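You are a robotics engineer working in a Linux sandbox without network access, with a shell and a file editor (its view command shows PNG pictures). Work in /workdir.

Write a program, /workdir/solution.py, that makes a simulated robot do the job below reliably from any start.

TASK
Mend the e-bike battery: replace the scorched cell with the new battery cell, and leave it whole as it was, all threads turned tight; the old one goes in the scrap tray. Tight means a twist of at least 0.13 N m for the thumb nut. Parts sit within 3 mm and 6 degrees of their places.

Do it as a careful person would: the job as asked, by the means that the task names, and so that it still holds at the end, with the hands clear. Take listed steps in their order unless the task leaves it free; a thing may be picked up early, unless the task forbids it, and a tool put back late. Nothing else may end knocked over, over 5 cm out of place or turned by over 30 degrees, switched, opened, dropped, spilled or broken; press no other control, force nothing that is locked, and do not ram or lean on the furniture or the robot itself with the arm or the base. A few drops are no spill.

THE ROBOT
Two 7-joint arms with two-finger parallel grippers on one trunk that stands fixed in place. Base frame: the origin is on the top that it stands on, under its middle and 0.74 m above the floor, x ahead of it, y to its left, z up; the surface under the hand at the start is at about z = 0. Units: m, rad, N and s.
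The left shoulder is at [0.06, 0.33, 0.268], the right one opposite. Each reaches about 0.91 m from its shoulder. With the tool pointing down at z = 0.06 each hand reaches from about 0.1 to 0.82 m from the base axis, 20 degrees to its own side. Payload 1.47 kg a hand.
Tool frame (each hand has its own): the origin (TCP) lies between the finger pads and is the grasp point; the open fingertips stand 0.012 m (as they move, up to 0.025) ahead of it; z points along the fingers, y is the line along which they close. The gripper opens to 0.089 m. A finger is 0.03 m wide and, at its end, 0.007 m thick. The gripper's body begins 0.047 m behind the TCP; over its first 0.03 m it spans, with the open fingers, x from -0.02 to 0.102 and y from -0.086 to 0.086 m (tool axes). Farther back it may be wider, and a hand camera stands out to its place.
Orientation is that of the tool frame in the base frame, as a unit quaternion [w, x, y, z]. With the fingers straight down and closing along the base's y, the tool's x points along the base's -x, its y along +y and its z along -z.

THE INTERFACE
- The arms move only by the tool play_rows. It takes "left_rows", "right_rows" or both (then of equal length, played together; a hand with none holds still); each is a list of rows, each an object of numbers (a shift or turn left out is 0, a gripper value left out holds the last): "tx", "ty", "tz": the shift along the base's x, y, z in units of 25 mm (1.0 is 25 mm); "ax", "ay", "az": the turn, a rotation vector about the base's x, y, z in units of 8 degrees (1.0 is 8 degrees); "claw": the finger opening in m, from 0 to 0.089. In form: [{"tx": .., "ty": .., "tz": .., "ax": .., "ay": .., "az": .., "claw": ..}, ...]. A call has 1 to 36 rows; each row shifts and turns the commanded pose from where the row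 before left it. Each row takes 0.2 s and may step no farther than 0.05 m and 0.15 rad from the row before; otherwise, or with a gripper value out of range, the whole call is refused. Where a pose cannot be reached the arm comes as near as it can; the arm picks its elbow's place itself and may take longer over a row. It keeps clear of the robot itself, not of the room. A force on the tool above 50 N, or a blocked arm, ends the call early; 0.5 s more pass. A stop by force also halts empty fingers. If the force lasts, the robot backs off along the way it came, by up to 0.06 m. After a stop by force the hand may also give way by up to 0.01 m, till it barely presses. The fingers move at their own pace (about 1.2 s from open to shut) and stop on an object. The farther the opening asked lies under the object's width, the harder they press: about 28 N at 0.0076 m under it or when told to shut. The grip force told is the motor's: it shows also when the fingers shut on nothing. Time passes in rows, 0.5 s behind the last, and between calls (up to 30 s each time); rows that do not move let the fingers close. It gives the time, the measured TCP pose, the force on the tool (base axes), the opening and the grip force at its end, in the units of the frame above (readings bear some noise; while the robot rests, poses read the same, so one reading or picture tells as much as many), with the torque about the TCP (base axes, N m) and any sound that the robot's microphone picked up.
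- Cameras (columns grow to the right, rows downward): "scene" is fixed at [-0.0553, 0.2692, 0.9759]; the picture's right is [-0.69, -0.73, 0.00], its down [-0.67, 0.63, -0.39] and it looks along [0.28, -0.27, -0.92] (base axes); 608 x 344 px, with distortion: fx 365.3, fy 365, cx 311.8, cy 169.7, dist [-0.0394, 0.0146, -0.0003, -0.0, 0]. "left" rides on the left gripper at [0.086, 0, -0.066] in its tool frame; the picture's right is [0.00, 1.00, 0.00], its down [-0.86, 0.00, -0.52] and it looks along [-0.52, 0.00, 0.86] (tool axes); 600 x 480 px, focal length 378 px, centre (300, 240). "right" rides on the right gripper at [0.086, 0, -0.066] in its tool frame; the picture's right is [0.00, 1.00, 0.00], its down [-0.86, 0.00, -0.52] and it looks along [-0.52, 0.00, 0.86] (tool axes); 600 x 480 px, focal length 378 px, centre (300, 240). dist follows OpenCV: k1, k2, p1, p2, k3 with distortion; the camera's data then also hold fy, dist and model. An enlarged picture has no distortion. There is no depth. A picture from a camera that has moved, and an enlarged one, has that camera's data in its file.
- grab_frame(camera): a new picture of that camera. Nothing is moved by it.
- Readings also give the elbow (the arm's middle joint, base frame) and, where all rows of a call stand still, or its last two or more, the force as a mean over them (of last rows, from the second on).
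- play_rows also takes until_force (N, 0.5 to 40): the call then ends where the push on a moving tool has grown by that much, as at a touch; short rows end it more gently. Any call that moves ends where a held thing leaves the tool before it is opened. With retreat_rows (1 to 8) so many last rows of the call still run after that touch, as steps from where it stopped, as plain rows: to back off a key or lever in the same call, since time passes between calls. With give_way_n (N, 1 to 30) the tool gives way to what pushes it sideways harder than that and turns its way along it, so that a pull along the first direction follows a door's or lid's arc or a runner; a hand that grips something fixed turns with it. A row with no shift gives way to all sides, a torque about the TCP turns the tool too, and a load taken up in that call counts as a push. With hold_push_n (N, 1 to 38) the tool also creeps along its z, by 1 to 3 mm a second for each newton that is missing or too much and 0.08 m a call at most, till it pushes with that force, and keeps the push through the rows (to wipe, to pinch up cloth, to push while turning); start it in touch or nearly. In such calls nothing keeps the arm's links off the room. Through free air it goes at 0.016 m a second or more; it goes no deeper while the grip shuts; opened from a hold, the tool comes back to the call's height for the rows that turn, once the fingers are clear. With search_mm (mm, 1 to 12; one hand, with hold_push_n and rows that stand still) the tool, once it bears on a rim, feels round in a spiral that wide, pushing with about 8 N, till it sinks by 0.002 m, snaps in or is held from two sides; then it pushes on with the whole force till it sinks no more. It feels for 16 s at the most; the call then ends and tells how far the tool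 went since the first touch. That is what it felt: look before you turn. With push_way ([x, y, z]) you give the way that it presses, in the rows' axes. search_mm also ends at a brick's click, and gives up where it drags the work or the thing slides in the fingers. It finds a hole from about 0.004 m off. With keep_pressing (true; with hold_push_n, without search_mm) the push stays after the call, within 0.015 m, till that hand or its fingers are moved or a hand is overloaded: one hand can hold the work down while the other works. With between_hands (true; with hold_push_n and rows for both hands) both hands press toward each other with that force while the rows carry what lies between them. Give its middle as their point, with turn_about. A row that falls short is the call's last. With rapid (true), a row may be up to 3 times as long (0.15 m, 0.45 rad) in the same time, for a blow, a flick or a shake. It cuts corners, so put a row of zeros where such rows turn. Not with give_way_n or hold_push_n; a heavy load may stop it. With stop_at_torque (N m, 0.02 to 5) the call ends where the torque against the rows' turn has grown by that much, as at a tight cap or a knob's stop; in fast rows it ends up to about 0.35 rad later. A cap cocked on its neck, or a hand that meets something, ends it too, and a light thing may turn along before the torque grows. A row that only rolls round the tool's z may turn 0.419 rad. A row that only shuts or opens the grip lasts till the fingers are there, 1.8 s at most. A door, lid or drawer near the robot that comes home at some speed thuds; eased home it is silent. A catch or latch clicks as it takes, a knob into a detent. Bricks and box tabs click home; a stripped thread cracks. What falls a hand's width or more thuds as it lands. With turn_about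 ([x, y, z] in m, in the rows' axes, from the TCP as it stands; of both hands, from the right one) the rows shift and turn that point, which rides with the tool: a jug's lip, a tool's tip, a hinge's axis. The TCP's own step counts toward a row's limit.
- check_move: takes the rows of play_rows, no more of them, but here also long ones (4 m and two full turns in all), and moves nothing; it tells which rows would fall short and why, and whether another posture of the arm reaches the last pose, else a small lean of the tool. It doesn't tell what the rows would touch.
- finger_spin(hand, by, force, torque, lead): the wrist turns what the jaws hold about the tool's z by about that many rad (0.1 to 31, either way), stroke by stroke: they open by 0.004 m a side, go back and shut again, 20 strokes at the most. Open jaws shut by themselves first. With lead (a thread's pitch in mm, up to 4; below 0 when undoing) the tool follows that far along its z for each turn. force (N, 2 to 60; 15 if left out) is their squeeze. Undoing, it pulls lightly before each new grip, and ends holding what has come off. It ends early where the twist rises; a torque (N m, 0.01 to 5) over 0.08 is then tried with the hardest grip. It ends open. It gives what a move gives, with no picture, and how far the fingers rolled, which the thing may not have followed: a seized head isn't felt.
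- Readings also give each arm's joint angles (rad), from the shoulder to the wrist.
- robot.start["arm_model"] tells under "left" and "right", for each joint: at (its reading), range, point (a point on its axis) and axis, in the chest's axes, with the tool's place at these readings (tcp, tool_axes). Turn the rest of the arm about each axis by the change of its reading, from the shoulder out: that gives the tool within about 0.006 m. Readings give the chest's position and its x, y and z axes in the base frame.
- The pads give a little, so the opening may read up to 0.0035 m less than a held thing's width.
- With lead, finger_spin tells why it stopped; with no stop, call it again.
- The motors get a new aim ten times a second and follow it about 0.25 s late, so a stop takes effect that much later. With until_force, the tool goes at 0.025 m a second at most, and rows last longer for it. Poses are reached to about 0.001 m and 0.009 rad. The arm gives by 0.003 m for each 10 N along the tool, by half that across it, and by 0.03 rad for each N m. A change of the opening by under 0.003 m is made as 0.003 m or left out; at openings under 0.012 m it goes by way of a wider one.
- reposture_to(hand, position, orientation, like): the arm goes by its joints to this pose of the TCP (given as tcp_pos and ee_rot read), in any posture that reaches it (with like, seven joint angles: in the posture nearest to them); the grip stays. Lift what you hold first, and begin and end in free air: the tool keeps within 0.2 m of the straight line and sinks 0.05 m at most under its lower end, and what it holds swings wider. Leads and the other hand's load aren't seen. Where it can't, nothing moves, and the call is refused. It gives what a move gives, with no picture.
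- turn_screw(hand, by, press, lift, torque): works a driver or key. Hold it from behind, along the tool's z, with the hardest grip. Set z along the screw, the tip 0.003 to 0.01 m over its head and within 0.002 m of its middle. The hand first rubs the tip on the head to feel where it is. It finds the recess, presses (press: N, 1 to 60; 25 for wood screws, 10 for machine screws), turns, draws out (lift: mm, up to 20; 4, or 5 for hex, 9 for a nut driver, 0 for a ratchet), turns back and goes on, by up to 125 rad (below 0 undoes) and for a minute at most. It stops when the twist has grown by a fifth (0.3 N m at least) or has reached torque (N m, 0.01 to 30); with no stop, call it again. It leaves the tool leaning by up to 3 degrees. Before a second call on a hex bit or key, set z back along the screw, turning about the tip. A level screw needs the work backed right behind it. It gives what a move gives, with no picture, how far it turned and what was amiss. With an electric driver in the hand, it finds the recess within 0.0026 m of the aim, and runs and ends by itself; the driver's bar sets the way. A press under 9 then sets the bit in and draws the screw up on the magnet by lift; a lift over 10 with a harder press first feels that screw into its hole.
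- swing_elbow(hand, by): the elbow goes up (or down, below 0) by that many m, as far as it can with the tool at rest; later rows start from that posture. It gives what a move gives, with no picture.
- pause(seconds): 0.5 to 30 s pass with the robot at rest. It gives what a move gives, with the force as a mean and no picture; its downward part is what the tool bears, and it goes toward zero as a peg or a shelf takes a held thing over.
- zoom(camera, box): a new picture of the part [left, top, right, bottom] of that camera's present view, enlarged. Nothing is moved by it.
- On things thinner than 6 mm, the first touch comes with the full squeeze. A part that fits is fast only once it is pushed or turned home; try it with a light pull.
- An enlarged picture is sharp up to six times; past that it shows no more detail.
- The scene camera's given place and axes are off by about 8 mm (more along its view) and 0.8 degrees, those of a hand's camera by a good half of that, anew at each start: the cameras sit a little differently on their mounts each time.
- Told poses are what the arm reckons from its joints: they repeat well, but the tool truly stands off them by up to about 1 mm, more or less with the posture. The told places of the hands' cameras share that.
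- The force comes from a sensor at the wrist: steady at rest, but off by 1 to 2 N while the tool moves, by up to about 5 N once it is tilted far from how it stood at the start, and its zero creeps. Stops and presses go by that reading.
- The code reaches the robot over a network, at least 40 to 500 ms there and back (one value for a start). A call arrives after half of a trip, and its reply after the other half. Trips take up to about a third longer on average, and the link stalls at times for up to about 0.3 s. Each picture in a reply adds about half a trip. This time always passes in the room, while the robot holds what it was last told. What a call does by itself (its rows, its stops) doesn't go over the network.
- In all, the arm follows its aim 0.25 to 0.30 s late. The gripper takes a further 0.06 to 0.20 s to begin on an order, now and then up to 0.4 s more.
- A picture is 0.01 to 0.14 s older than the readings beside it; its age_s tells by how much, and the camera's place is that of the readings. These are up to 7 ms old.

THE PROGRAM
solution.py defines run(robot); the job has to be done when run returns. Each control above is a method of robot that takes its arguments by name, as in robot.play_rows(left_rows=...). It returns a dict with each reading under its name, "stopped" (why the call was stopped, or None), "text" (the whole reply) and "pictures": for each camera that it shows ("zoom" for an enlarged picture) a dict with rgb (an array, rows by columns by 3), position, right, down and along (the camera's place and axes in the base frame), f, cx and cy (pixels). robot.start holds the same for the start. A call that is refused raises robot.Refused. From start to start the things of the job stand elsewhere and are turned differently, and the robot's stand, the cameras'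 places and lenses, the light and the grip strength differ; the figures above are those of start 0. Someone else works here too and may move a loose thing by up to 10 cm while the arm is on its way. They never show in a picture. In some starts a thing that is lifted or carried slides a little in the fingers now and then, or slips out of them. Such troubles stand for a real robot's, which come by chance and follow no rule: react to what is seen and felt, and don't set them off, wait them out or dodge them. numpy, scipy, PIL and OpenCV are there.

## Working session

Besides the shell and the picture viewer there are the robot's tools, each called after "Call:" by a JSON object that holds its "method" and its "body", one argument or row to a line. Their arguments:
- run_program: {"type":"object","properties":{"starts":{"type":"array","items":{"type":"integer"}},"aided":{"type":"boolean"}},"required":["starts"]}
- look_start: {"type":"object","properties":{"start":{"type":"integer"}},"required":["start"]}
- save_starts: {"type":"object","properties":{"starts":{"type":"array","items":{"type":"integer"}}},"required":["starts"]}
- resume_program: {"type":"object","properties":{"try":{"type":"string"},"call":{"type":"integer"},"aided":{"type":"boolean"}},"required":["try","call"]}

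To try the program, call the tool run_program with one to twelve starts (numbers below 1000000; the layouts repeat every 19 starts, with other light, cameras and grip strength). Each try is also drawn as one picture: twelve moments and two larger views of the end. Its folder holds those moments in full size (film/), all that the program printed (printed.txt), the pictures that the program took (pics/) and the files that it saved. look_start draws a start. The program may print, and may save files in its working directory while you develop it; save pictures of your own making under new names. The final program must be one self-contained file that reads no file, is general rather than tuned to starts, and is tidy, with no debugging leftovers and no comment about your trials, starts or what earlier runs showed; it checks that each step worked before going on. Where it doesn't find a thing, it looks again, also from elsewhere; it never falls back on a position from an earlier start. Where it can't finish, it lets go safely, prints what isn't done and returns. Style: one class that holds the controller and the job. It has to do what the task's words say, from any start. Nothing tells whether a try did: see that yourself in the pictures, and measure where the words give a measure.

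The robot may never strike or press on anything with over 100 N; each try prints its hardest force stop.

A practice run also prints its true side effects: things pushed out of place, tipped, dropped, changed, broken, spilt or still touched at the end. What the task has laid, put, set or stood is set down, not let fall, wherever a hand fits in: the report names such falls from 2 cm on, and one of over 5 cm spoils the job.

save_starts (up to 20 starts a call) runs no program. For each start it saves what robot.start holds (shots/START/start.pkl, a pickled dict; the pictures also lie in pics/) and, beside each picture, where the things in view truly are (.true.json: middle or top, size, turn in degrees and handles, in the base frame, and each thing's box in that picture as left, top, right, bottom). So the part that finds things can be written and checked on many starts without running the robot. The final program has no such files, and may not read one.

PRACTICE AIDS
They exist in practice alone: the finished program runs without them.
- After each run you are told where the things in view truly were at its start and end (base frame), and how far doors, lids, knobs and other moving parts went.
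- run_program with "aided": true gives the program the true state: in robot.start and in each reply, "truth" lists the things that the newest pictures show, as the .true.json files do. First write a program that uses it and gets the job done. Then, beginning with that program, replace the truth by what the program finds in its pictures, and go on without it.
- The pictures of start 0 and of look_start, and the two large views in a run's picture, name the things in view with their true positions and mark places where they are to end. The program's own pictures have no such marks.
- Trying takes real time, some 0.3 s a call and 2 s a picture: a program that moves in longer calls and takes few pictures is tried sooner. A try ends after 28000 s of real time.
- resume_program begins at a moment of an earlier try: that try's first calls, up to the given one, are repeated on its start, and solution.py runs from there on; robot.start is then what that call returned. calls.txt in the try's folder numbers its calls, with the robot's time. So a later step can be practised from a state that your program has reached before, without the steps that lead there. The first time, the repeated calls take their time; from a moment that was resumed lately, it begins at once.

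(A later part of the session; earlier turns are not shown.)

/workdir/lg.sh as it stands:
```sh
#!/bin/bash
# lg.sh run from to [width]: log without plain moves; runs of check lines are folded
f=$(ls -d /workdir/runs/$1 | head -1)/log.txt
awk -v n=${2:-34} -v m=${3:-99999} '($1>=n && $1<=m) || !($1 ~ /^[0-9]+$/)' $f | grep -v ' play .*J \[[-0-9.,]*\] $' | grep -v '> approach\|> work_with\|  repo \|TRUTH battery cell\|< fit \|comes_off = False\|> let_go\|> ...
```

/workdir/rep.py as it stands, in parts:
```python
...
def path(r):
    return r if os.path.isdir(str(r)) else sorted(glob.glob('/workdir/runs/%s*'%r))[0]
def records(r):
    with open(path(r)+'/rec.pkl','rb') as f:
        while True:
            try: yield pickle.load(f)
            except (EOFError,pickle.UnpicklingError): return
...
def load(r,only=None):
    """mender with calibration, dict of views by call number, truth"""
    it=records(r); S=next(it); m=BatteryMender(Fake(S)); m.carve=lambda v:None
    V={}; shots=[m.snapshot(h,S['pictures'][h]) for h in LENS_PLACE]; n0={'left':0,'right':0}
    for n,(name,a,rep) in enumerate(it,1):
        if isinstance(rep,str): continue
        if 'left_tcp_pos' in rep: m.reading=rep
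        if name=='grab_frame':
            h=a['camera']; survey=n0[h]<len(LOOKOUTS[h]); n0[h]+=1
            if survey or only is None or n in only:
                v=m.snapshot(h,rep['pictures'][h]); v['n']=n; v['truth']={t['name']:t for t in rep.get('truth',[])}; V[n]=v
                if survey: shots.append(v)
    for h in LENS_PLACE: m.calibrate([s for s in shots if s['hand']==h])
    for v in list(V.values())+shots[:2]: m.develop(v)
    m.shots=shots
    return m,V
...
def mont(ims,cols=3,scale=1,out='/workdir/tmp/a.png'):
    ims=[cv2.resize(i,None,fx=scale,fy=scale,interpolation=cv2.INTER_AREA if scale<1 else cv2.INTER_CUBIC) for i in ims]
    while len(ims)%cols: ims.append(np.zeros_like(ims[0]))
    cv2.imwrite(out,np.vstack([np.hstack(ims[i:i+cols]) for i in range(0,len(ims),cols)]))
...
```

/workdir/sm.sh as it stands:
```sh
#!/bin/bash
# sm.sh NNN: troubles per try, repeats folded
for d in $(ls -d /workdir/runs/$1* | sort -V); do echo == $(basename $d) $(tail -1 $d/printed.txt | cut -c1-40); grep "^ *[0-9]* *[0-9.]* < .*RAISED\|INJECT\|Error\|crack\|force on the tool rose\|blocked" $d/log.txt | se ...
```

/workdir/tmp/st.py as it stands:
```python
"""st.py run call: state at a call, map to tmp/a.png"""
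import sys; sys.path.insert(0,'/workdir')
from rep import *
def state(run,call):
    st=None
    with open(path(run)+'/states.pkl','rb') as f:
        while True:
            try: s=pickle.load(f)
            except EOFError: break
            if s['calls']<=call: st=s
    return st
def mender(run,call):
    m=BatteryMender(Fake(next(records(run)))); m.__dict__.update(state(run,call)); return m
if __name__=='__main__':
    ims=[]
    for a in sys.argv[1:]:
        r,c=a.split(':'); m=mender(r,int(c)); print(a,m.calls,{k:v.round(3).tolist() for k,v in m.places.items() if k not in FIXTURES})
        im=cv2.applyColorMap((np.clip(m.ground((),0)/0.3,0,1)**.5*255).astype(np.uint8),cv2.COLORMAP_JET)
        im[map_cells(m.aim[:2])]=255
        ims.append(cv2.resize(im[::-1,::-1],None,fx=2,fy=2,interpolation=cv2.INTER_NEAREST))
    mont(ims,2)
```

```bash
cd /workdir; ./sm.sh 048 | cut -c1-300; ./lg.sh 048_start255 60 175 210; grep -h "truly" /dev/null; for r in 046_start250:136 046_start251:396; do python tmp/st.py $r; done
```

```text
== 048_start255 The battery is mended.
85 the first nut slipped; 282 the second nut does not go into its seat; 285 the second nut slipped
 68 108.3 TRUTH contact rail [0.275, 0.08, 0.083] -90.0 0
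 68 108.3 TRUTH thumb nut [0.275, -0.057, 0.094] -90.0 0
 68 108.3 TRUTH battery cover [0.161, 0.01, 0.046] -90.0 0
 84 186.0 < comes_off = True 
 85 187.8 play 4 aim [0.2753 -0.0568 0.1433 -38.2415 0.] at [0.2747, -0.0572, 0.1445] w 0.0 g 14.2 F [0.7, -0.1, -0.3] J [0.9,-0.3,0.0,2.6,0.0,0.8,-1.6] !! stopped in row 4: the held thing left the tool; the co
 85 187.8 < unscrew RAISED the first nut slipped out of the fingers
 85 187.8 < take_off RAISED the first nut slipped out of the fingers
 85 187.8 > recover
 88 190.6 < spot first nut [<view 88>] [0.2746 -0.0572 0.123 -38.5365 0.1785] 0.3 = [[0.2778 -0.0587 0.093 -180. 0.], 1] 
 88 190.6 > take_off first nut
 88 190.6 > unscrew first nut
 91 194.1 < approach = [[0.2778 -0.0587 0.1445 -38.7529 0.], [0.2778 -0.0587 0.1145 -38.7529 0.], [0.2778 -0.0587 0.1145 -218.7529 0.], [0.2778 -0.0587 0.1445 -218.7529 0.]] 
 100 204.2 TRUTH thumb nut [0.275, -0.057, 0.099] -84.0 0
 103 211.8 < comes_off = True 
 104 213.4 > put_aside
 104 213.4 > put ~
 106 222.0 < approach = [[0.42 -0.29 0.0475 -180.136 0.], [0.42 -0.29 0.0275 -180.136 0.], [0.42 -0.29 0.1075 -180.136 0.], [0.42 -0.29 0.0275 -180.136 0.]] (0.5s)
 107 224.3 play 10 {'until_force': 3.0} aim [0.42 -0.29 0.0095 -180.136 0.] at [0.4205, -0.2906, 0.0255] w 0.0196 g 28.1 F [0.4, -0.4, 0.5] J [0.1,0.1,0.0,2.6,-0.0,0.4,0.1] !! stopped in row 8: touch
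 107 224.3 < touch_down [0.42 -0.29 0.0275 -180.136 0.] = -0.002 
 110 226.9 TRUTH thumb nut [0.42, -0.291, 0.007] 134.0 0
 110 226.9 < spot first nut [<view 110>] [0.4205 -0.2906 0.004 -179.7708 0.] 0.14 = [[0.4215 -0.2903 0.006 -180. 0.], 1] 
 110 226.9 > take_off second nut
 110 226.9 > unscrew second nut
 114 238.3 < approach = [[0.2756 0.2168 0.1445 -21.5215 0.], [0.2756 0.2168 0.1145 -21.5215 0.], [0.2756 0.2168 0.1145 -201.5215 0.], [0.2756 0.2168 0.1445 -201.5215 0.]] 
 123 248.3 TRUTH thumb nut [0.275, 0.217, 0.094] -90.0 0
 142 337.9 < comes_off = True 
 143 339.5 > put_aside
 143 339.5 > put ~
 146 354.4 < approach = [[0.6 -0.42 0.0475 -195.136 0.], [0.6 -0.42 0.0275 -195.136 0.], [0.6 -0.42 0.1075 -195.136 0.], [0.6 -0.42 0.0275 -195.136 0.]] (0.5s)
 147 356.7 play 10 {'until_force': 3.0} aim [0.6 -0.42 0.0095 -195.136 0.] at [0.6013, -0.4208, 0.0289] w 0.02 g 28.1 F [-0.4, -0.4, 0.1] J [-0.0,0.5,-0.1,1.9,0.1,0.7,0.0] !! stopped in row 8: touch
 147 356.7 < touch_down [0.6 -0.42 0.0275 -195.136 0.] = 0.0014 
 150 359.3 TRUTH thumb nut [0.6, -0.421, 0.007] -88.0 0
 150 359.3 < spot second nut [<view 150>] [0.6012 -0.4208 0.0074 -195.5153 0.] 0.14 = [[0.6011 -0.4207 0.006 -180. 0.], 1] 
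 150 359.3 > take_off bar
 150 359.3 > fetch bar
 150 359.3 > pick bar ~ 0.045
 154 370.8 < approach = [[0.275 -0.0302 0.2155 -90.136 0.], [0.2753 0.0798 0.2155 -90.136 0.], [0.2753 0.0798 0.1055 -90.136 0.], [0.2753 0.0798 0.1275 -90.136 0.], [0.2753 0.0798 0.1275 -90.136 0.]] (0.6s)
 155 370.8 < spot bar [<view 155>] [0.2753 0.0798 0.0823 -90.136 0.] 0.14 = [[0.2756 0.0806 0.0823 -90.1164 0.], 0.9793] (0.5s)
 163 381.9 > measure_load
 166 385.1 > put_aside
 166 385.1 > put ~
 172 398.3 < approach = [[0.5209 -0.3395 0.0472 -150.136 0.2742], [0.5209 -0.3395 0.0272 -150.136 0.2742], [0.5206 -0.3397 0.1072 -150.136 0.2742], [0.5209 -0.3395 0.0272 -150.136 0.2742]] (0.6s)
 173 400.5 play 10 {'until_force': 3.0} aim [0.5209 -0.3395 0.0092 -150.136 0.2742] at [0.5218, -0.3397, 0.0274] w 0.0239 g 28.3 F [0.6, -0.1, 0.2] J [-0.0,0.3,0.0,2.3,0.0,0.5,-0.5] !! stopped in row 8: touch
 173 400.5 < touch_down [0.5209 -0.3395 0.0272 -150.136 0.2742] = 0.0002141 
046_start250:136 136 {'tray': [0.339, -0.176, 0.013, -66.277, 0.0], 'new cell': [0.138, 0.145, 0.035, -180.0, 0.0], 'cover': [0.55, -0.189, 0.046, -105.534, 0.0], 'bar': [0.275, 0.13, 0.082, -89.907, 0.0], 'first nut': [0.452, -0.11, 0.006, -180.0, 0.0], 'second nut': [0.325, 0.162, 0.006, 0.0, 0.0]}
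046_start251:396 396 {'tray': [0.342, -0.078, 0.013, -93.356, 0.0], 'cover': [0.381, -0.27, 0.046, -180.172, 0.0], 'old cell': [0.339, -0.098, 0.014, -274.278, -90.0], 'new cell': [0.226, 0.192, 0.041, -89.987, 0.0], 'bar': [0.226, 0.181, 0.083, -89.675, 0.0], 'second nut': [0.225, 0.317, 0.093, 0.0, 0.0], 'first nut': [0.104, 0.287, 0.006, 0.0, 0.0]}
```

```bash
cd /workdir && awk '$1>=262 && $1<=330' runs/048_start255/log.txt | grep -v "> approach\|> work_with" | sed 's/  */ /g' | cut -c1-250
```

```text
 262 579.0 TRUTH thumb nut [0.6, -0.421, 0.007] -88.0 0
 262 579.0 TRUTH thumb nut [0.42, -0.291, 0.007] 134.0 0
 262 579.0 < fit second nut [<view 262>] [ 0.5971 -0.4167 0.006 -180. 0. ] = [[ 0.6008 -0.4208 0.006 -180. 0. ], 1] 
 262 579.0 < fit second nut [<view 262>] [ 0.6011 -0.4207 0.006 -180. 0. ] = [[ 0.6008 -0.4208 0.006 -180. 0. ], 1] 
 262 579.0 < spot second nut [<view 262>] [ 0.6011 -0.4207 0.006 -180. 0. ] 0.14 = [[ 0.6008 -0.4208 0.006 -180. 0. ], 1] 
 264 580.7 play 1 aim [ 0.6008 -0.4208 0.0675 -219.5199 0. ] at [0.6015, -0.4216, 0.0679] w 0.04 g 0.1 F [0.3, -0.3, 0.0] J [0.3,0.5,-0.5,1.9,0.4,0.8,0.3] 
 265 580.7 TRUTH thumb nut [0.6, -0.421, 0.007] -88.0 0
 265 580.7 < fit second nut [<view 265>] [ 0.6008 -0.4208 0.006 -180. 0. ] = [[ 0.6009 -0.421 0.006 -180. 0. ], 0.9318] 
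 266 582.1 play 1 aim [ 0.6008 -0.4208 0.0635 -219.5199 0. ] at [0.6003, -0.4217, 0.0639] w 0.04 g 0.1 F [0.1, 0.1, -0.1] J [0.3,0.5,-0.5,1.9,0.4,0.8,0.3] 
 267 584.5 play 8 {'until_force': 4} aim [ 0.6008 -0.4208 0.0275 -219.5199 0. ] at [0.6006, -0.4206, 0.0278] w 0.04 g 0.1 F [0.3, -0.1, -0.2] J [0.3,0.6,-0.5,1.9,0.4,0.7,0.2] 
 268 586.1 play 1 aim [ 0.6008 -0.4208 0.0275 -219.5199 0. ] at [0.6007, -0.4208, 0.0278] w 0.02 g 28.1 F [0.2, -0.1, 0.0] J [0.3,0.6,-0.5,1.9,0.4,0.7,0.3] 
 269 588.5 play 6 aim [ 0.6008 -0.4208 0.0275 -129.5199 0. ] at [0.6009, -0.4202, 0.0283] w 0.04 g 0.1 F [-0.1, -0.2, -0.3] J [0.0,0.6,-0.2,1.9,0.2,0.7,-1.2] 
 270 590.1 play 1 aim [ 0.6008 -0.4208 0.0275 -129.5199 0. ] at [0.6009, -0.4206, 0.0284] w 0.02 g 28.6 F [0.0, -0.3, -0.3] J [0.0,0.6,-0.2,1.9,0.2,0.7,-1.2] 
 271 591.9 play 5 {'until_force': 38} aim [ 0.6008 -0.4208 0.0495 -129.5199 0. ] at [0.6004, -0.4209, 0.0499] w 0.02 g 27.2 F [0.0, -0.2, -0.6] J [0.0,0.5,-0.2,1.9,0.2,0.7,-1.2] 
 272 592.8 play 1 aim [ 0.6008 -0.4208 0.0495 -129.5199 0. ] at [0.6006, -0.4209, 0.0498] w 0.02 g 27.9 F [0.3, -0.4, -0.6] J [0.0,0.5,-0.2,1.9,0.2,0.7,-1.2] 
 272 592.8 < pick = True (0.9s)
 272 592.8 > screw_on second nut
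 272 592.8 > seat ~ 0.007
 274 601.5 play 36 aim [ 0.2753 0.2172 0.1445 -21.4764 0. ] at [0.3015, -0.1061, 0.0698] w 0.0196 g 27.9 F [-0.3, -0.4, -0.5] J [0.3,-0.2,0.5,2.7,0.2,0.6,-1.5] 
 275 607.5 play 26 aim [ 0.2753 0.2172 0.1445 -21.4764 0. ] at [0.2753, 0.2171, 0.1449] w 0.0196 g 28.0 F [0.1, -0.3, -0.7] J [0.8,0.5,0.5,1.6,-0.2,1.0,-1.4] 
 275 607.5 < approach = [[ 0.2753 0.2172 0.1445 -21.4764 0. ], [ 0.2753 0.2172 0.1145 -21.4764 0. ], [ 0.2753 0.2172 0.1145 -201.4764 0. ], [ 0.2753 0.2172 0.1445 -201.4764 0. ]] 
 275 607.5 > measure_load
 277 608.9 play 1 aim [ 0.2753 0.2172 0.1453 -21.4764 0. ] at [0.2755, 0.2171, 0.1451] w 0.0196 g 27.8 F [0.0, -0.4, -0.7] J [0.8,0.5,0.5,1.6,-0.2,1.0,-1.4] 
 278 611.1 play 13 {'until_force': 3.0} aim [ 0.2753 0.2172 0.0965 -21.4764 0. ] at [0.2753, 0.2176, 0.1258] w 0.0196 g 27.7 F [-0.3, -0.3, -0.7] J [0.8,0.5,0.4,1.7,-0.3,1.0,-1.4] !! stopped in row 7 (right hand): the force on the tool changed by as 
 278 611.1 < touch_down [ 0.2753 0.2172 0.1145 -21.4764 0. ] = 0.0113 
 279 612.4 play 8 {'until_force': 6} aim [ 0.2753 0.2172 0.0965 -21.4764 0. ] at [0.2748, 0.2172, 0.1223] w 0.0196 g 28.4 F [-0.1, 0.3, -0.3] J [0.8,0.5,0.4,1.7,-0.3,1.0,-1.4] !! stopped in row 3 (right hand): the force on the tool changed by as much
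 279 612.4 < touch_down [ 0.2753 0.2172 0.1145 -21.4764 0. ] 6 = 0.0078 
 280 619.2 play 3 {'hold_push_n': 8, 'search_mm': 5, 'push_way': [0, 0, -1]} aim [ 0.2748 0.2172 0.1223 -21.6758 -0.0216] at [0.275, 0.2167, 0.1219] w 0.0196 g 27.7 F [-0.3, 0.8, 0.0] J [0.8,0.5,0.5,1.7,-0.3,1.0,-1.4] !! the right tool went since the
 281 620.2 play 1 aim [ 0.275 0.2167 0.1219 -22.4883 0.3358] at [0.2751, 0.2171, 0.1219] w 0.0196 g 28.2 F [-0.1, 0.3, 0.3] J [0.8,0.5,0.4,1.7,-0.3,1.0,-1.4] 
 282 621.7 play 3 aim [ 0.275 0.2167 0.1445 -22.4883 0.3358] at [0.275, 0.2171, 0.1452] w 0.0196 g 27.6 F [-0.3, -0.2, -0.6] J [0.8,0.5,0.5,1.6,-0.3,1.0,-1.4] 
 282 621.7 < seat RAISED the second nut does not go into its seat
 282 621.7 < screw_on RAISED the second nut does not go into its seat
 282 621.7 < put_on RAISED the second nut does not go into its seat
 282 621.7 > recover
 282 621.7 > put_aside
 282 621.7 > put ~
 284 630.5 play 36 aim [ 0.55 -0.37 0.0475 -180.0115 0. ] at [0.3925, -0.3224, 0.0683] w 0.0196 g 28.2 F [0.2, 0.1, -0.6] J [-0.0,-0.1,0.1,2.7,0.0,0.6,-2.2] 
 285 635.3 play 20 aim [ 0.55 -0.37 0.0475 -180.0115 0. ] at [0.5499, -0.3699, 0.0475] w 0.0 g 14.7 F [-0.2, 0.0, 0.0] J [0.0,0.4,-0.1,2.2,0.1,0.6,-0.1] !! stopped in row 20 (right hand): the held thing left the tool; the commanded pose is now the me
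 285 635.3 < approach RAISED the second nut slipped out of the fingers
 285 635.3 < put RAISED the second nut slipped out of the fingers
 285 635.3 < put_aside RAISED the second nut slipped out of the fingers
 285 635.3 < recover RAISED the second nut slipped out of the fingers
 285 635.3 > recover
 286 637.1 play 1 aim [ 0.5499 -0.3699 0.0475 -180. 0. ] at [0.5498, -0.3698, 0.0474] w 0.04 g 0.0 F [-0.2, 0.1, 0.0] J [0.0,0.4,-0.1,2.2,0.1,0.6,-0.1] 
 287 638.2 play 2 aim [ 0.5499 -0.3699 0.1275 -180. 0. ] at [0.5494, -0.3703, 0.1267] w 0.04 g 0.1 F [-0.1, -0.1, -0.2] J [0.0,0.2,-0.1,2.1,0.0,0.8,-0.1] 
 287 638.2 > find second nut
 288 638.2 TRUTH thumb nut [0.547, -0.366, 0.007] -133.0 0
 288 638.2 < fit second nut [<view 288>] [ 0.5459 -0.3659 0.006 -180. 0. ] = [[ 0.5483 -0.3666 0.006 -180. 0. ], 1] 
 288 638.2 < fit second nut [<view 288>] [ 0.5499 -0.3699 0.006 -180. 0. ] = [[ 0.5483 -0.3666 0.006 -180. 0. ], 1] 
 288 638.2 < spot second nut [<view 288>] [ 0.5499 -0.3699 0.026 -180. 0. ] 0.3 = [[ 0.5483 -0.3666 0.006 -180. 0. ], 1] 
 288 638.2 > put_on second nut
 288 638.2 > fetch second nut 0
 288 638.2 > pick second nut ~ 0.04
 289 639.7 play 1 aim [ 0.5495 -0.3701 0.1277 -179.9679 0.0143] at [0.5495, -0.3702, 0.1273] w 0.04 g 0.1 F [0.0, -0.2, 0.0] J [0.0,0.2,-0.1,2.1,0.0,0.8,-0.1] 
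 291 643.2 play 12 aim [ 0.5483 -0.3666 0.1075 -229.2814 0. ] at [0.5484, -0.3667, 0.1076] w 0.04 g 0.0 F [0.0, -0.1, 0.0] J [0.1,0.2,-0.2,2.1,0.1,0.8,0.7] 
 291 643.2 < approach = [[ 0.5483 -0.3666 0.1075 -229.2814 0. ], [ 0.5483 -0.3666 0.0675 -229.2814 0. ], [ 0.5483 -0.3666 0.0275 -229.2814 0. ], [ 0.5483 -0.3666 0.0275 -139.2814 0. ], [ 0.5483 -0.3666 0.0495 -139.2814 0. ], [ 0.5483 -0.3666 0.0495 -
 291 643.2 > find second nut
 292 643.2 TRUTH thumb nut [0.42, -0.291, 0.007] 134.0 0
 292 643.2 < fit second nut [<view 292>] [ 0.5443 -0.3626 0.006 -180. 0. ] = [[ 0.5477 -0.3668 0.006 -180. 0. ], 1] 
 292 643.2 < fit second nut [<view 292>] [ 0.5483 -0.3666 0.006 -180. 0. ] = [[ 0.5477 -0.3668 0.006 -180. 0. ], 1] 
 292 643.2 < spot second nut [<view 292>] [ 0.5483 -0.3666 0.006 -180. 0. ] 0.14 = [[ 0.5477 -0.3668 0.006 -180. 0. ], 1] 
 294 645.0 play 1 aim [ 0.5477 -0.3668 0.0675 -229.2814 0. ] at [0.5483, -0.3669, 0.0679] w 0.04 g 0.0 F [0.2, -0.1, -0.2] J [0.1,0.3,-0.2,2.2,0.1,0.7,0.7] 
 295 645.0 TRUTH thumb nut [0.547, -0.366, 0.007] -133.0 0
 295 645.0 TRUTH thumb nut [0.42, -0.291, 0.007] 134.0 0
 295 645.0 < fit second nut [<view 295>] [ 0.5477 -0.3668 0.006 -180. 0. ] = [[ 0.548 -0.367 0.006 -180. 0. ], 0.9318] 
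 296 646.4 play 1 aim [ 0.5477 -0.3668 0.0635 -229.2814 0. ] at [0.5474, -0.367, 0.0633] w 0.04 g 0.0 F [0.0, 0.2, 0.1] J [0.1,0.3,-0.2,2.2,0.1,0.7,0.7] 
 297 648.7 play 8 {'until_force': 4} aim [ 0.5477 -0.3668 0.0275 -229.2814 0. ] at [0.5479, -0.3671, 0.0271] w 0.04 g 0.1 F [-0.1, -0.2, 0.0] J [0.1,0.4,-0.2,2.2,0.1,0.6,0.7] 
 298 650.3 play 1 aim [ 0.5477 -0.3668 0.0275 -229.2814 0. ] at [0.5477, -0.3671, 0.0268] w 0.0203 g 27.8 F [-0.1, 0.0, 0.0] J [0.1,0.4,-0.2,2.2,0.1,0.6,0.7] 
 299 652.7 play 6 aim [ 0.5477 -0.3668 0.0275 -139.2814 0. ] at [0.5481, -0.3667, 0.0271] w 0.0403 g 0.0 F [-0.2, 0.0, 0.1] J [-0.2,0.4,0.1,2.2,-0.1,0.6,-0.7] 
 300 654.2 play 1 aim [ 0.5477 -0.3668 0.0275 -139.2814 0. ] at [0.5476, -0.3675, 0.0271] w 0.0203 g 28.2 F [0.1, -0.3, 0.4] J [-0.2,0.4,0.1,2.2,-0.1,0.6,-0.7] 
 301 656.0 play 5 {'until_force': 38} aim [ 0.5477 -0.3668 0.0495 -139.2814 0. ] at [0.548, -0.3672, 0.0492] w 0.0203 g 27.4 F [0.0, 0.0, -0.4] J [-0.2,0.3,0.1,2.2,-0.1,0.6,-0.7] 
 302 657.0 play 1 aim [ 0.5477 -0.3668 0.0495 -139.2814 0. ] at [0.5476, -0.3673, 0.049] w 0.0203 g 27.7 F [0.1, -0.1, -0.2] J [-0.2,0.3,0.1,2.2,-0.1,0.6,-0.7] 
 302 657.0 < pick = True 
 302 657.0 > screw_on second nut
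 302 657.0 > seat ~ 0.007
 304 665.7 play 36 aim [ 0.2753 0.2172 0.1445 -21.4764 0. ] at [0.3098, -0.0804, 0.1274] w 0.0203 g 27.9 F [-0.1, -0.3, -0.3] J [0.2,-0.3,0.6,2.6,0.2,0.8,-1.9] 
 305 670.7 play 21 aim [ 0.2753 0.2172 0.1445 -21.4764 0. ] at [0.2752, 0.2169, 0.1438] w 0.02 g 27.7 F [0.1, -0.1, -0.4] J [0.7,0.6,0.6,1.6,-0.4,1.1,-1.4] 
 305 670.7 < approach = [[ 0.2753 0.2172 0.1445 -21.4764 0. ], [ 0.2753 0.2172 0.1145 -21.4764 0. ], [ 0.2753 0.2172 0.1145 -201.4764 0. ], [ 0.2753 0.2172 0.1445 -201.4764 0. ]] (0.6s)
 305 670.7 > measure_load
 307 672.1 play 1 aim [ 0.2753 0.2172 0.1438 -21.4764 0. ] at [0.2753, 0.2168, 0.1437] w 0.02 g 27.9 F [0.0, -0.1, -0.1] J [0.7,0.6,0.6,1.6,-0.4,1.1,-1.3] 
 308 674.5 play 12 {'until_force': 3.0} aim [ 0.2753 0.2172 0.0965 -21.4764 0. ] at [0.2752, 0.2169, 0.1193] w 0.02 g 27.5 F [-0.6, -0.3, 0.6] J [0.7,0.6,0.6,1.7,-0.4,1.0,-1.3] !! stopped in row 8 (right hand): the force on the tool changed by as muc
 308 674.5 < touch_down [ 0.2753 0.2172 0.1145 -21.4764 0. ] = 0.0048 
 308 674.5 < seat = [[ 0.2753 0.2172 0.1445 -21.4764 0. ], [ 0.2753 0.2172 0.1145 -21.4764 0. ], [ 0.2753 0.2172 0.1145 -201.4764 0. ], [ 0.2753 0.2172 0.1445 -201.4764 0. ]] (0.7s)
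 309 676.9 play 5 aim [ 0.2753 0.2172 0.1185 -21.4764 0. ] at [0.2747, 0.2171, 0.119] w 0.0203 g 28.2 F [-1.6, -2.9, 2.0] J [0.7,0.6,0.6,1.7,-0.4,1.0,-1.3] 
 310 679.3 play 8 {'stop_at_torque': 0.1} aim [ 0.2753 0.2172 0.1181 -201.4764 0. ] at [0.2755, 0.2169, 0.1185] w 0.0203 g 28.2 F [-1.4, -3.4, 3.8] J [1.1,0.5,0.1,1.7,-0.0,1.0,1.6] 
 311 684.0 play 12 aim [ 0.2753 0.2172 0.1181 -21.4764 0. ] at [0.2749, 0.2171, 0.1177] w 0.02 g 28.0 F [-0.9, -2.6, 0.7] J [0.7,0.6,0.6,1.7,-0.4,1.0,-1.3] 
 312 686.4 play 8 {'stop_at_torque': 0.1} aim [ 0.2753 0.2172 0.1177 -201.4764 0. ] at [0.2752, 0.217, 0.1172] w 0.02 g 27.3 F [-0.8, -2.9, 0.9] J [1.1,0.5,0.1,1.7,-0.0,1.0,1.6] 
 313 690.7 play 12 aim [ 0.2753 0.2172 0.1177 -21.4764 0. ] at [0.2746, 0.2171, 0.1174] w 0.02 g 27.4 F [-1.2, -2.6, 0.3] J [0.7,0.6,0.6,1.7,-0.4,1.0,-1.3] 
 314 693.1 play 8 {'stop_at_torque': 0.1} aim [ 0.2753 0.2172 0.1173 -201.4764 0. ] at [0.2754, 0.2169, 0.1166] w 0.02 g 28.2 F [-1.5, -2.6, 1.8] J [1.1,0.5,0.1,1.7,-0.0,1.0,1.6] 
 315 697.5 play 12 aim [ 0.2753 0.2172 0.1173 -21.4764 0. ] at [0.2747, 0.2171, 0.1159] w 0.02 g 28.0 F [-0.8, -2.2, 0.8] J [0.7,0.6,0.6,1.7,-0.4,1.0,-1.3] 
 316 699.9 play 8 {'stop_at_torque': 0.1} aim [ 0.2753 0.2172 0.1169 -201.4764 0. ] at [0.2752, 0.2169, 0.1156] w 0.02 g 28.2 F [-0.9, -2.3, 0.9] J [1.1,0.5,0.1,1.7,-0.0,0.9,1.6] 
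 317 704.6 play 12 aim [ 0.2753 0.2172 0.1169 -21.4764 0. ] at [0.2749, 0.2171, 0.1153] w 0.02 g 27.7 F [-1.6, -2.2, 0.8] J [0.7,0.6,0.6,1.7,-0.4,1.0,-1.3] 
 318 707.1 play 8 {'stop_at_torque': 0.1} aim [ 0.2753 0.2172 0.1165 -201.4764 0. ] at [0.2758, 0.2168, 0.1149] w 0.02 g 27.7 F [-1.4, -3.5, 1.4] J [1.1,0.5,0.1,1.7,-0.0,0.9,1.6] 
 319 711.4 play 12 aim [ 0.2753 0.2172 0.1165 -21.4764 0. ] at [0.2753, 0.217, 0.1158] w 0.0203 g 28.5 F [-1.0, -2.7, 0.8] J [0.7,0.6,0.6,1.7,-0.4,1.0,-1.3] 
 320 714.0 play 8 {'stop_at_torque': 0.1} aim [ 0.2753 0.2172 0.1161 -201.4764 0. ] at [0.2752, 0.217, 0.1151] w 0.02 g 27.6 F [0.0, -3.2, 1.6] J [1.1,0.5,0.1,1.7,-0.0,1.0,1.6] 
 321 718.6 play 12 aim [ 0.2753 0.2172 0.1161 -21.4764 0. ] at [0.2752, 0.2169, 0.1156] w 0.02 g 29.2 F [-0.8, -1.7, 0.6] J [0.7,0.6,0.6,1.7,-0.4,1.0,-1.3] 
 322 720.9 play 8 {'stop_at_torque': 0.1} aim [ 0.2753 0.2172 0.1157 -201.4764 0. ] at [0.2752, 0.2171, 0.1149] w 0.02 g 27.7 F [-1.4, -4.0, 2.5] J [1.1,0.5,0.1,1.7,-0.0,1.0,1.6] 
 323 725.4 play 12 aim [ 0.2753 0.2172 0.1157 -21.4764 0. ] at [0.2755, 0.2171, 0.1144] w 0.02 g 27.9 F [-0.6, -2.6, 0.4] J [0.7,0.6,0.6,1.7,-0.4,1.0,-1.3] 
 324 727.8 play 8 {'stop_at_torque': 0.1} aim [ 0.2753 0.2172 0.1153 -201.4764 0. ] at [0.2749, 0.2172, 0.1138] w 0.02 g 27.7 F [-1.7, -2.8, 1.4] J [1.1,0.5,0.1,1.7,-0.0,1.0,1.6] 
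 325 732.1 play 12 aim [ 0.2753 0.2172 0.1153 -21.4764 0. ] at [0.2753, 0.217, 0.114] w 0.02 g 27.7 F [-0.8, -3.2, 1.4] J [0.7,0.6,0.6,1.7,-0.4,1.0,-1.3] 
 326 734.9 play 8 {'stop_at_torque': 0.1} aim [ 0.2753 0.2172 0.1149 -201.4764 0. ] at [0.2752, 0.2171, 0.1136] w 0.02 g 28.3 F [-0.2, -2.6, 1.2] J [1.1,0.5,0.1,1.7,-0.1,1.0,1.6] 
 327 739.5 play 12 aim [ 0.2753 0.2172 0.1149 -21.4764 0. ] at [0.275, 0.2171, 0.1139] w 0.02 g 28.2 F [-0.9, -2.6, 1.3] J [0.7,0.6,0.6,1.7,-0.4,1.0,-1.3] 
 328 741.8 play 8 {'stop_at_torque': 0.1} aim [ 0.2753 0.2172 0.1145 -201.4764 0. ] at [0.2754, 0.217, 0.1134] w 0.02 g 28.1 F [-0.7, -2.7, 1.1] J [1.1,0.5,0.1,1.7,-0.0,0.9,1.6] 
 329 745.9 play 12 aim [ 0.2753 0.2172 0.1145 -21.4764 0. ] at [0.2753, 0.217, 0.1134] w 0.02 g 28.2 F [-0.8, -2.9, 1.4] J [0.7,0.6,0.6,1.7,-0.4,1.0,-1.3] 
 330 748.7 play 8 {'stop_at_torque': 0.1} aim [ 0.2753 0.2172 0.1145 -201.4764 0. ] at [0.2751, 0.2171, 0.1129] w 0.02 g 27.9 F [0.4, -2.6, 0.5] J [1.1,0.5,0.1,1.7,-0.0,0.9,1.6] 
```

```bash
cd /workdir && cat tmp/v1.py; cat rep.py | head -40; python - <<'E'
import sys; sys.path.insert(0,'/workdir')
from rep import *
ims=[]
for run,calls in (('048_start255',(276,306)),('046_start245',None),('046_start248',None)):
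    log=open(path(run)+'/log.txt').read().split('\n')
    if calls is None:
        calls=[]
        for i,l in enumerate(log):
            if '> seat ~ 0.007' in l:
                for m in log[i:i+14]:
                    if '> measure_load' in m: calls.append(int(m.split()[0])+1)
        print(run,calls,[ (l.split()[0], l.split('=')[-1]) for l in log if 'touch_down' in l and '0.1145' in l])
    for n,r in enumerate(records(run)):
        if n in calls[:5]:
            p=r[2]['pictures']['right']; im=cv2.resize(np.ascontiguousarray(p['rgb'][270:430,220:380,::-1]),None,fx=2,fy=2)
            cv2.putText(im,f'{run[-3:]}:{n}',(5,20),0,0.7,(0,255,255),2); ims.append(im)
mont(ims,4)
E
```

```text
import sys; sys.path.insert(0,'/workdir')
from rep import *
ims=[]
for a in sys.argv[1:]:
    r,ns=a.split(':'); ns=list(map(int,ns.split(',')))
    m,V=load(r,set(ns))
    ims+=[draw(m,V[n]) for n in ns if n in V]
mont(ims,3,0.8)
"""offline access to recorded runs"""
import sys,pickle,glob,os; sys.path.insert(0,'/workdir')
import numpy as np, cv2
from devsol import *
def path(r):
    return r if os.path.isdir(str(r)) else sorted(glob.glob('/workdir/runs/%s*'%r))[0]
def records(r):
    with open(path(r)+'/rec.pkl','rb') as f:
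        while True:
            try: yield pickle.load(f)
            except (EOFError,pickle.UnpicklingError): return
class Fake:
    Refused=ValueError
    def __init__(s,start): s.start=start
def load(r,only=None):
    """mender with calibration, dict of views by call number, truth"""
    it=records(r); S=next(it); m=BatteryMender(Fake(S)); m.carve=lambda v:None
    V={}; shots=[m.snapshot(h,S['pictures'][h]) for h in LENS_PLACE]; n0={'left':0,'right':0}
    for n,(name,a,rep) in enumerate(it,1):
        if isinstance(rep,str): continue
        if 'left_tcp_pos' in rep: m.reading=rep
        if name=='grab_frame':
            h=a['camera']; survey=n0[h]<len(LOOKOUTS[h]); n0[h]+=1
            if survey or only is None or n in only:
                v=m.snapshot(h,rep['pictures'][h]); v['n']=n; v['truth']={t['name']:t for t in rep.get('truth',[])}; V[n]=v
                if survey: shots.append(v)
    for h in LENS_PLACE: m.calibrate([s for s in shots if s['hand']==h])
    for v in list(V.values())+shots[:2]: m.develop(v)
    m.shots=shots
    return m,V
def draw(m,v,items=(),colour=None,gain=1):
    im=v['rgb'][...,::-1].copy() if colour is None else cv2.cvtColor((m.mask(v,colour)*255).astype(np.uint8),cv2.COLOR_GRAY2BGR)
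    for name,at in items:
        for corners,sign in m.outlines(name):
            cv2.polylines(im,[(cv2.convexHull(m.project(v,placed(corners,at)).astype(np.float32))*16).clip(-1e6,1e6).astype(np.int32)],True,(0,0,255),1,cv2.LINE_AA,4)
    cv2.putText(im,str(v.get('n','')),(5,20),0,0.6,(0,255,255),2)
    return im
def mont(ims,cols=3,scale=1,out='/workdir/tmp/a.png'):
    ims=[cv2.resize(i,None,fx=scale,fy=scale,interpolation=cv2.INTER_AREA if scale<1 else cv2.INTER_CUBIC) for i in ims]
    while len(ims)%cols: ims.append(np.zeros_like(ims[0]))
046_start245 [292, 322, 352] [('294', ' 0.0108 '), ('295', ' 0.0108 '), ('324', ' 0.0109 '), ('325', ' 0.0109 '), ('354', ' 0.0092 '), ('355', ' 0.0092 ')]
046_start248 [246, 276, 306, 358] [('248', ' 0.0087 '), ('249', ' 0.0086 '), ('278', ' 0.0103 '), ('279', ' 0.008301 '), ('308', ' 0.0057 '), ('360', ' 0.0058 ')]
```

View /workdir/tmp/a.png

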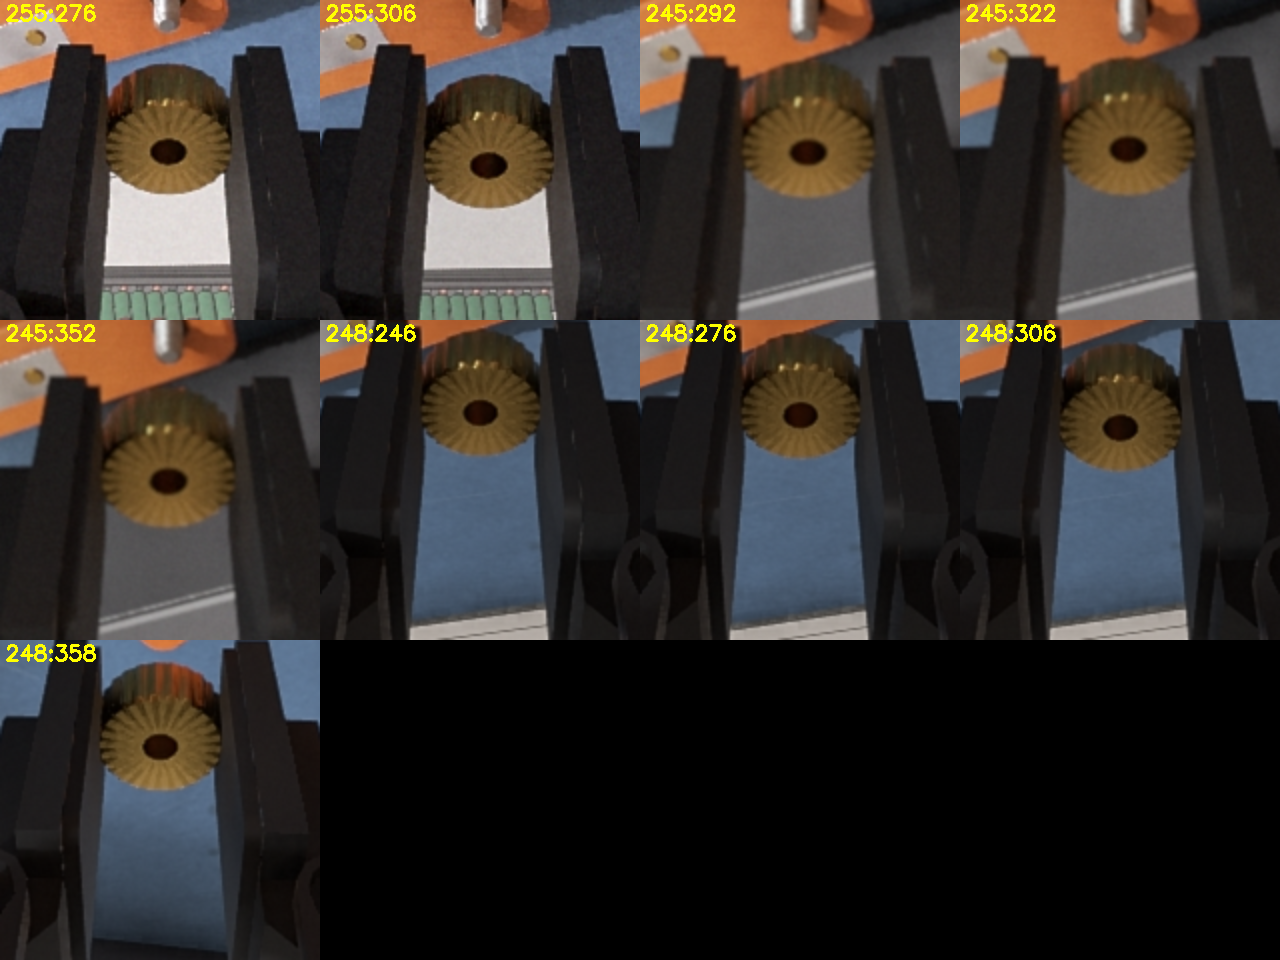

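```bash
cd /workdir && cat > tmp/s1.py <<'E'
import glob,re,sys
for d in sorted(glob.glob('runs/0[3-9]*/log.txt')):
    L=open(d).read().split('\n'); out=open(d.replace('log.txt','printed.txt')).read().strip()[:60]
    t0=None; inj=-99
    for i,l in enumerate(L):
        p=l.split()
        if len(p)<3 or not p[0].isdigit(): continue
        if 'INJECT' in l: inj=int(p[0])
        if '< pick = True' in l or 'comes_off = True' in l: t0=float(p[1])
        if 'held thing left' in l and int(p[0])-inj>3:
            nm=next((re.search('RAISED the (.*) slipped',m) for m in L[i:i+6] if 'slipped' in m),None)
            at=re.search(r'at (\[.*?\])',l).group(1); row=re.search(r'play (\d+).*stopped in row (\d+)',l)
            rec=[m for m in L[i:i+60] if '< spot' in m]
            print(d[5:-8],p[0],nm and nm.group(1),'dt %.0f'%(float(p[1])-(t0 or 0)),row and row.group(2)+'/'+row.group(1),at,'|',out[:50])
E
python tmp/s1.py
```

```text
032_start198 129 second nut dt 14 15/15 [0.39, -0.4207, 0.0475] | Stopped because there is no way to the first nut. 
032_start204 346 cover dt 3 9/14 [0.2153, -0.0055, 0.1954] | The battery is mended.
032_start204 371 cover dt 36 11/13 [0.1382, 0.0495, 0.1613] | The battery is mended.
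039_start198 152 bar dt 37 5/5 [0.2749, 0.08, 0.1272] | The battery is mended.
039_start202 51 cover dt 3 12/16 [0.3164, 0.154, 0.1316] | The battery is mended.
039_start202 290 old cell dt 4 15/22 [0.1789, -0.0563, 0.1408] | The battery is mended.
039_start202 488 new cell dt 12 11/26 [0.1191, 0.1224, 0.1805] | The battery is mended.
042_start211 52 cover dt 5 18/36 [0.3237, -0.179, 0.1315] | The battery is mended.
042_start211 198 new cell dt 29 3/3 [0.1283, -0.0194, 0.1264] | The battery is mended.
042_start211 257 new cell dt 23 3/3 [0.3997, -0.3394, 0.0841] | The battery is mended.
042_start213 151 bar dt 3 11/14 [0.1408, 0.0921, 0.0609] | Stopped because there is no way to the bar. Not do
042_start214 254 bar dt 2 6/23 [0.516, -0.0817, 0.116] | The battery is mended.
045_start229 246 bar dt 34 5/5 [0.3907, 0.0101, 0.0497] | The battery is mended.
045_start229 335 first nut dt 2 8/17 [0.1955, 0.0223, 0.0718] | The battery is mended.
045_start233 198 new cell dt 3 9/13 [0.3085, 0.142, 0.1804] | The battery is mended.
046_start245 88 first nut dt 3 1/29 [0.2759, -0.1074, 0.1453] | Stopped because the second nut does not go into it
046_start246 204 new cell dt 1 1/12 [0.2334, 0.1968, 0.1047] | The battery is mended.
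046_start248 49 cover dt 8 34/36 [0.4029, -0.3643, 0.1285] | The battery is mended.
048_start255 85 first nut dt 2 4/4 [0.2747, -0.0572, 0.1445] | The battery is mended.
048_start255 285 second nut dt 42 20/20 [0.5499, -0.3699, 0.0475] | The battery is mended.
```

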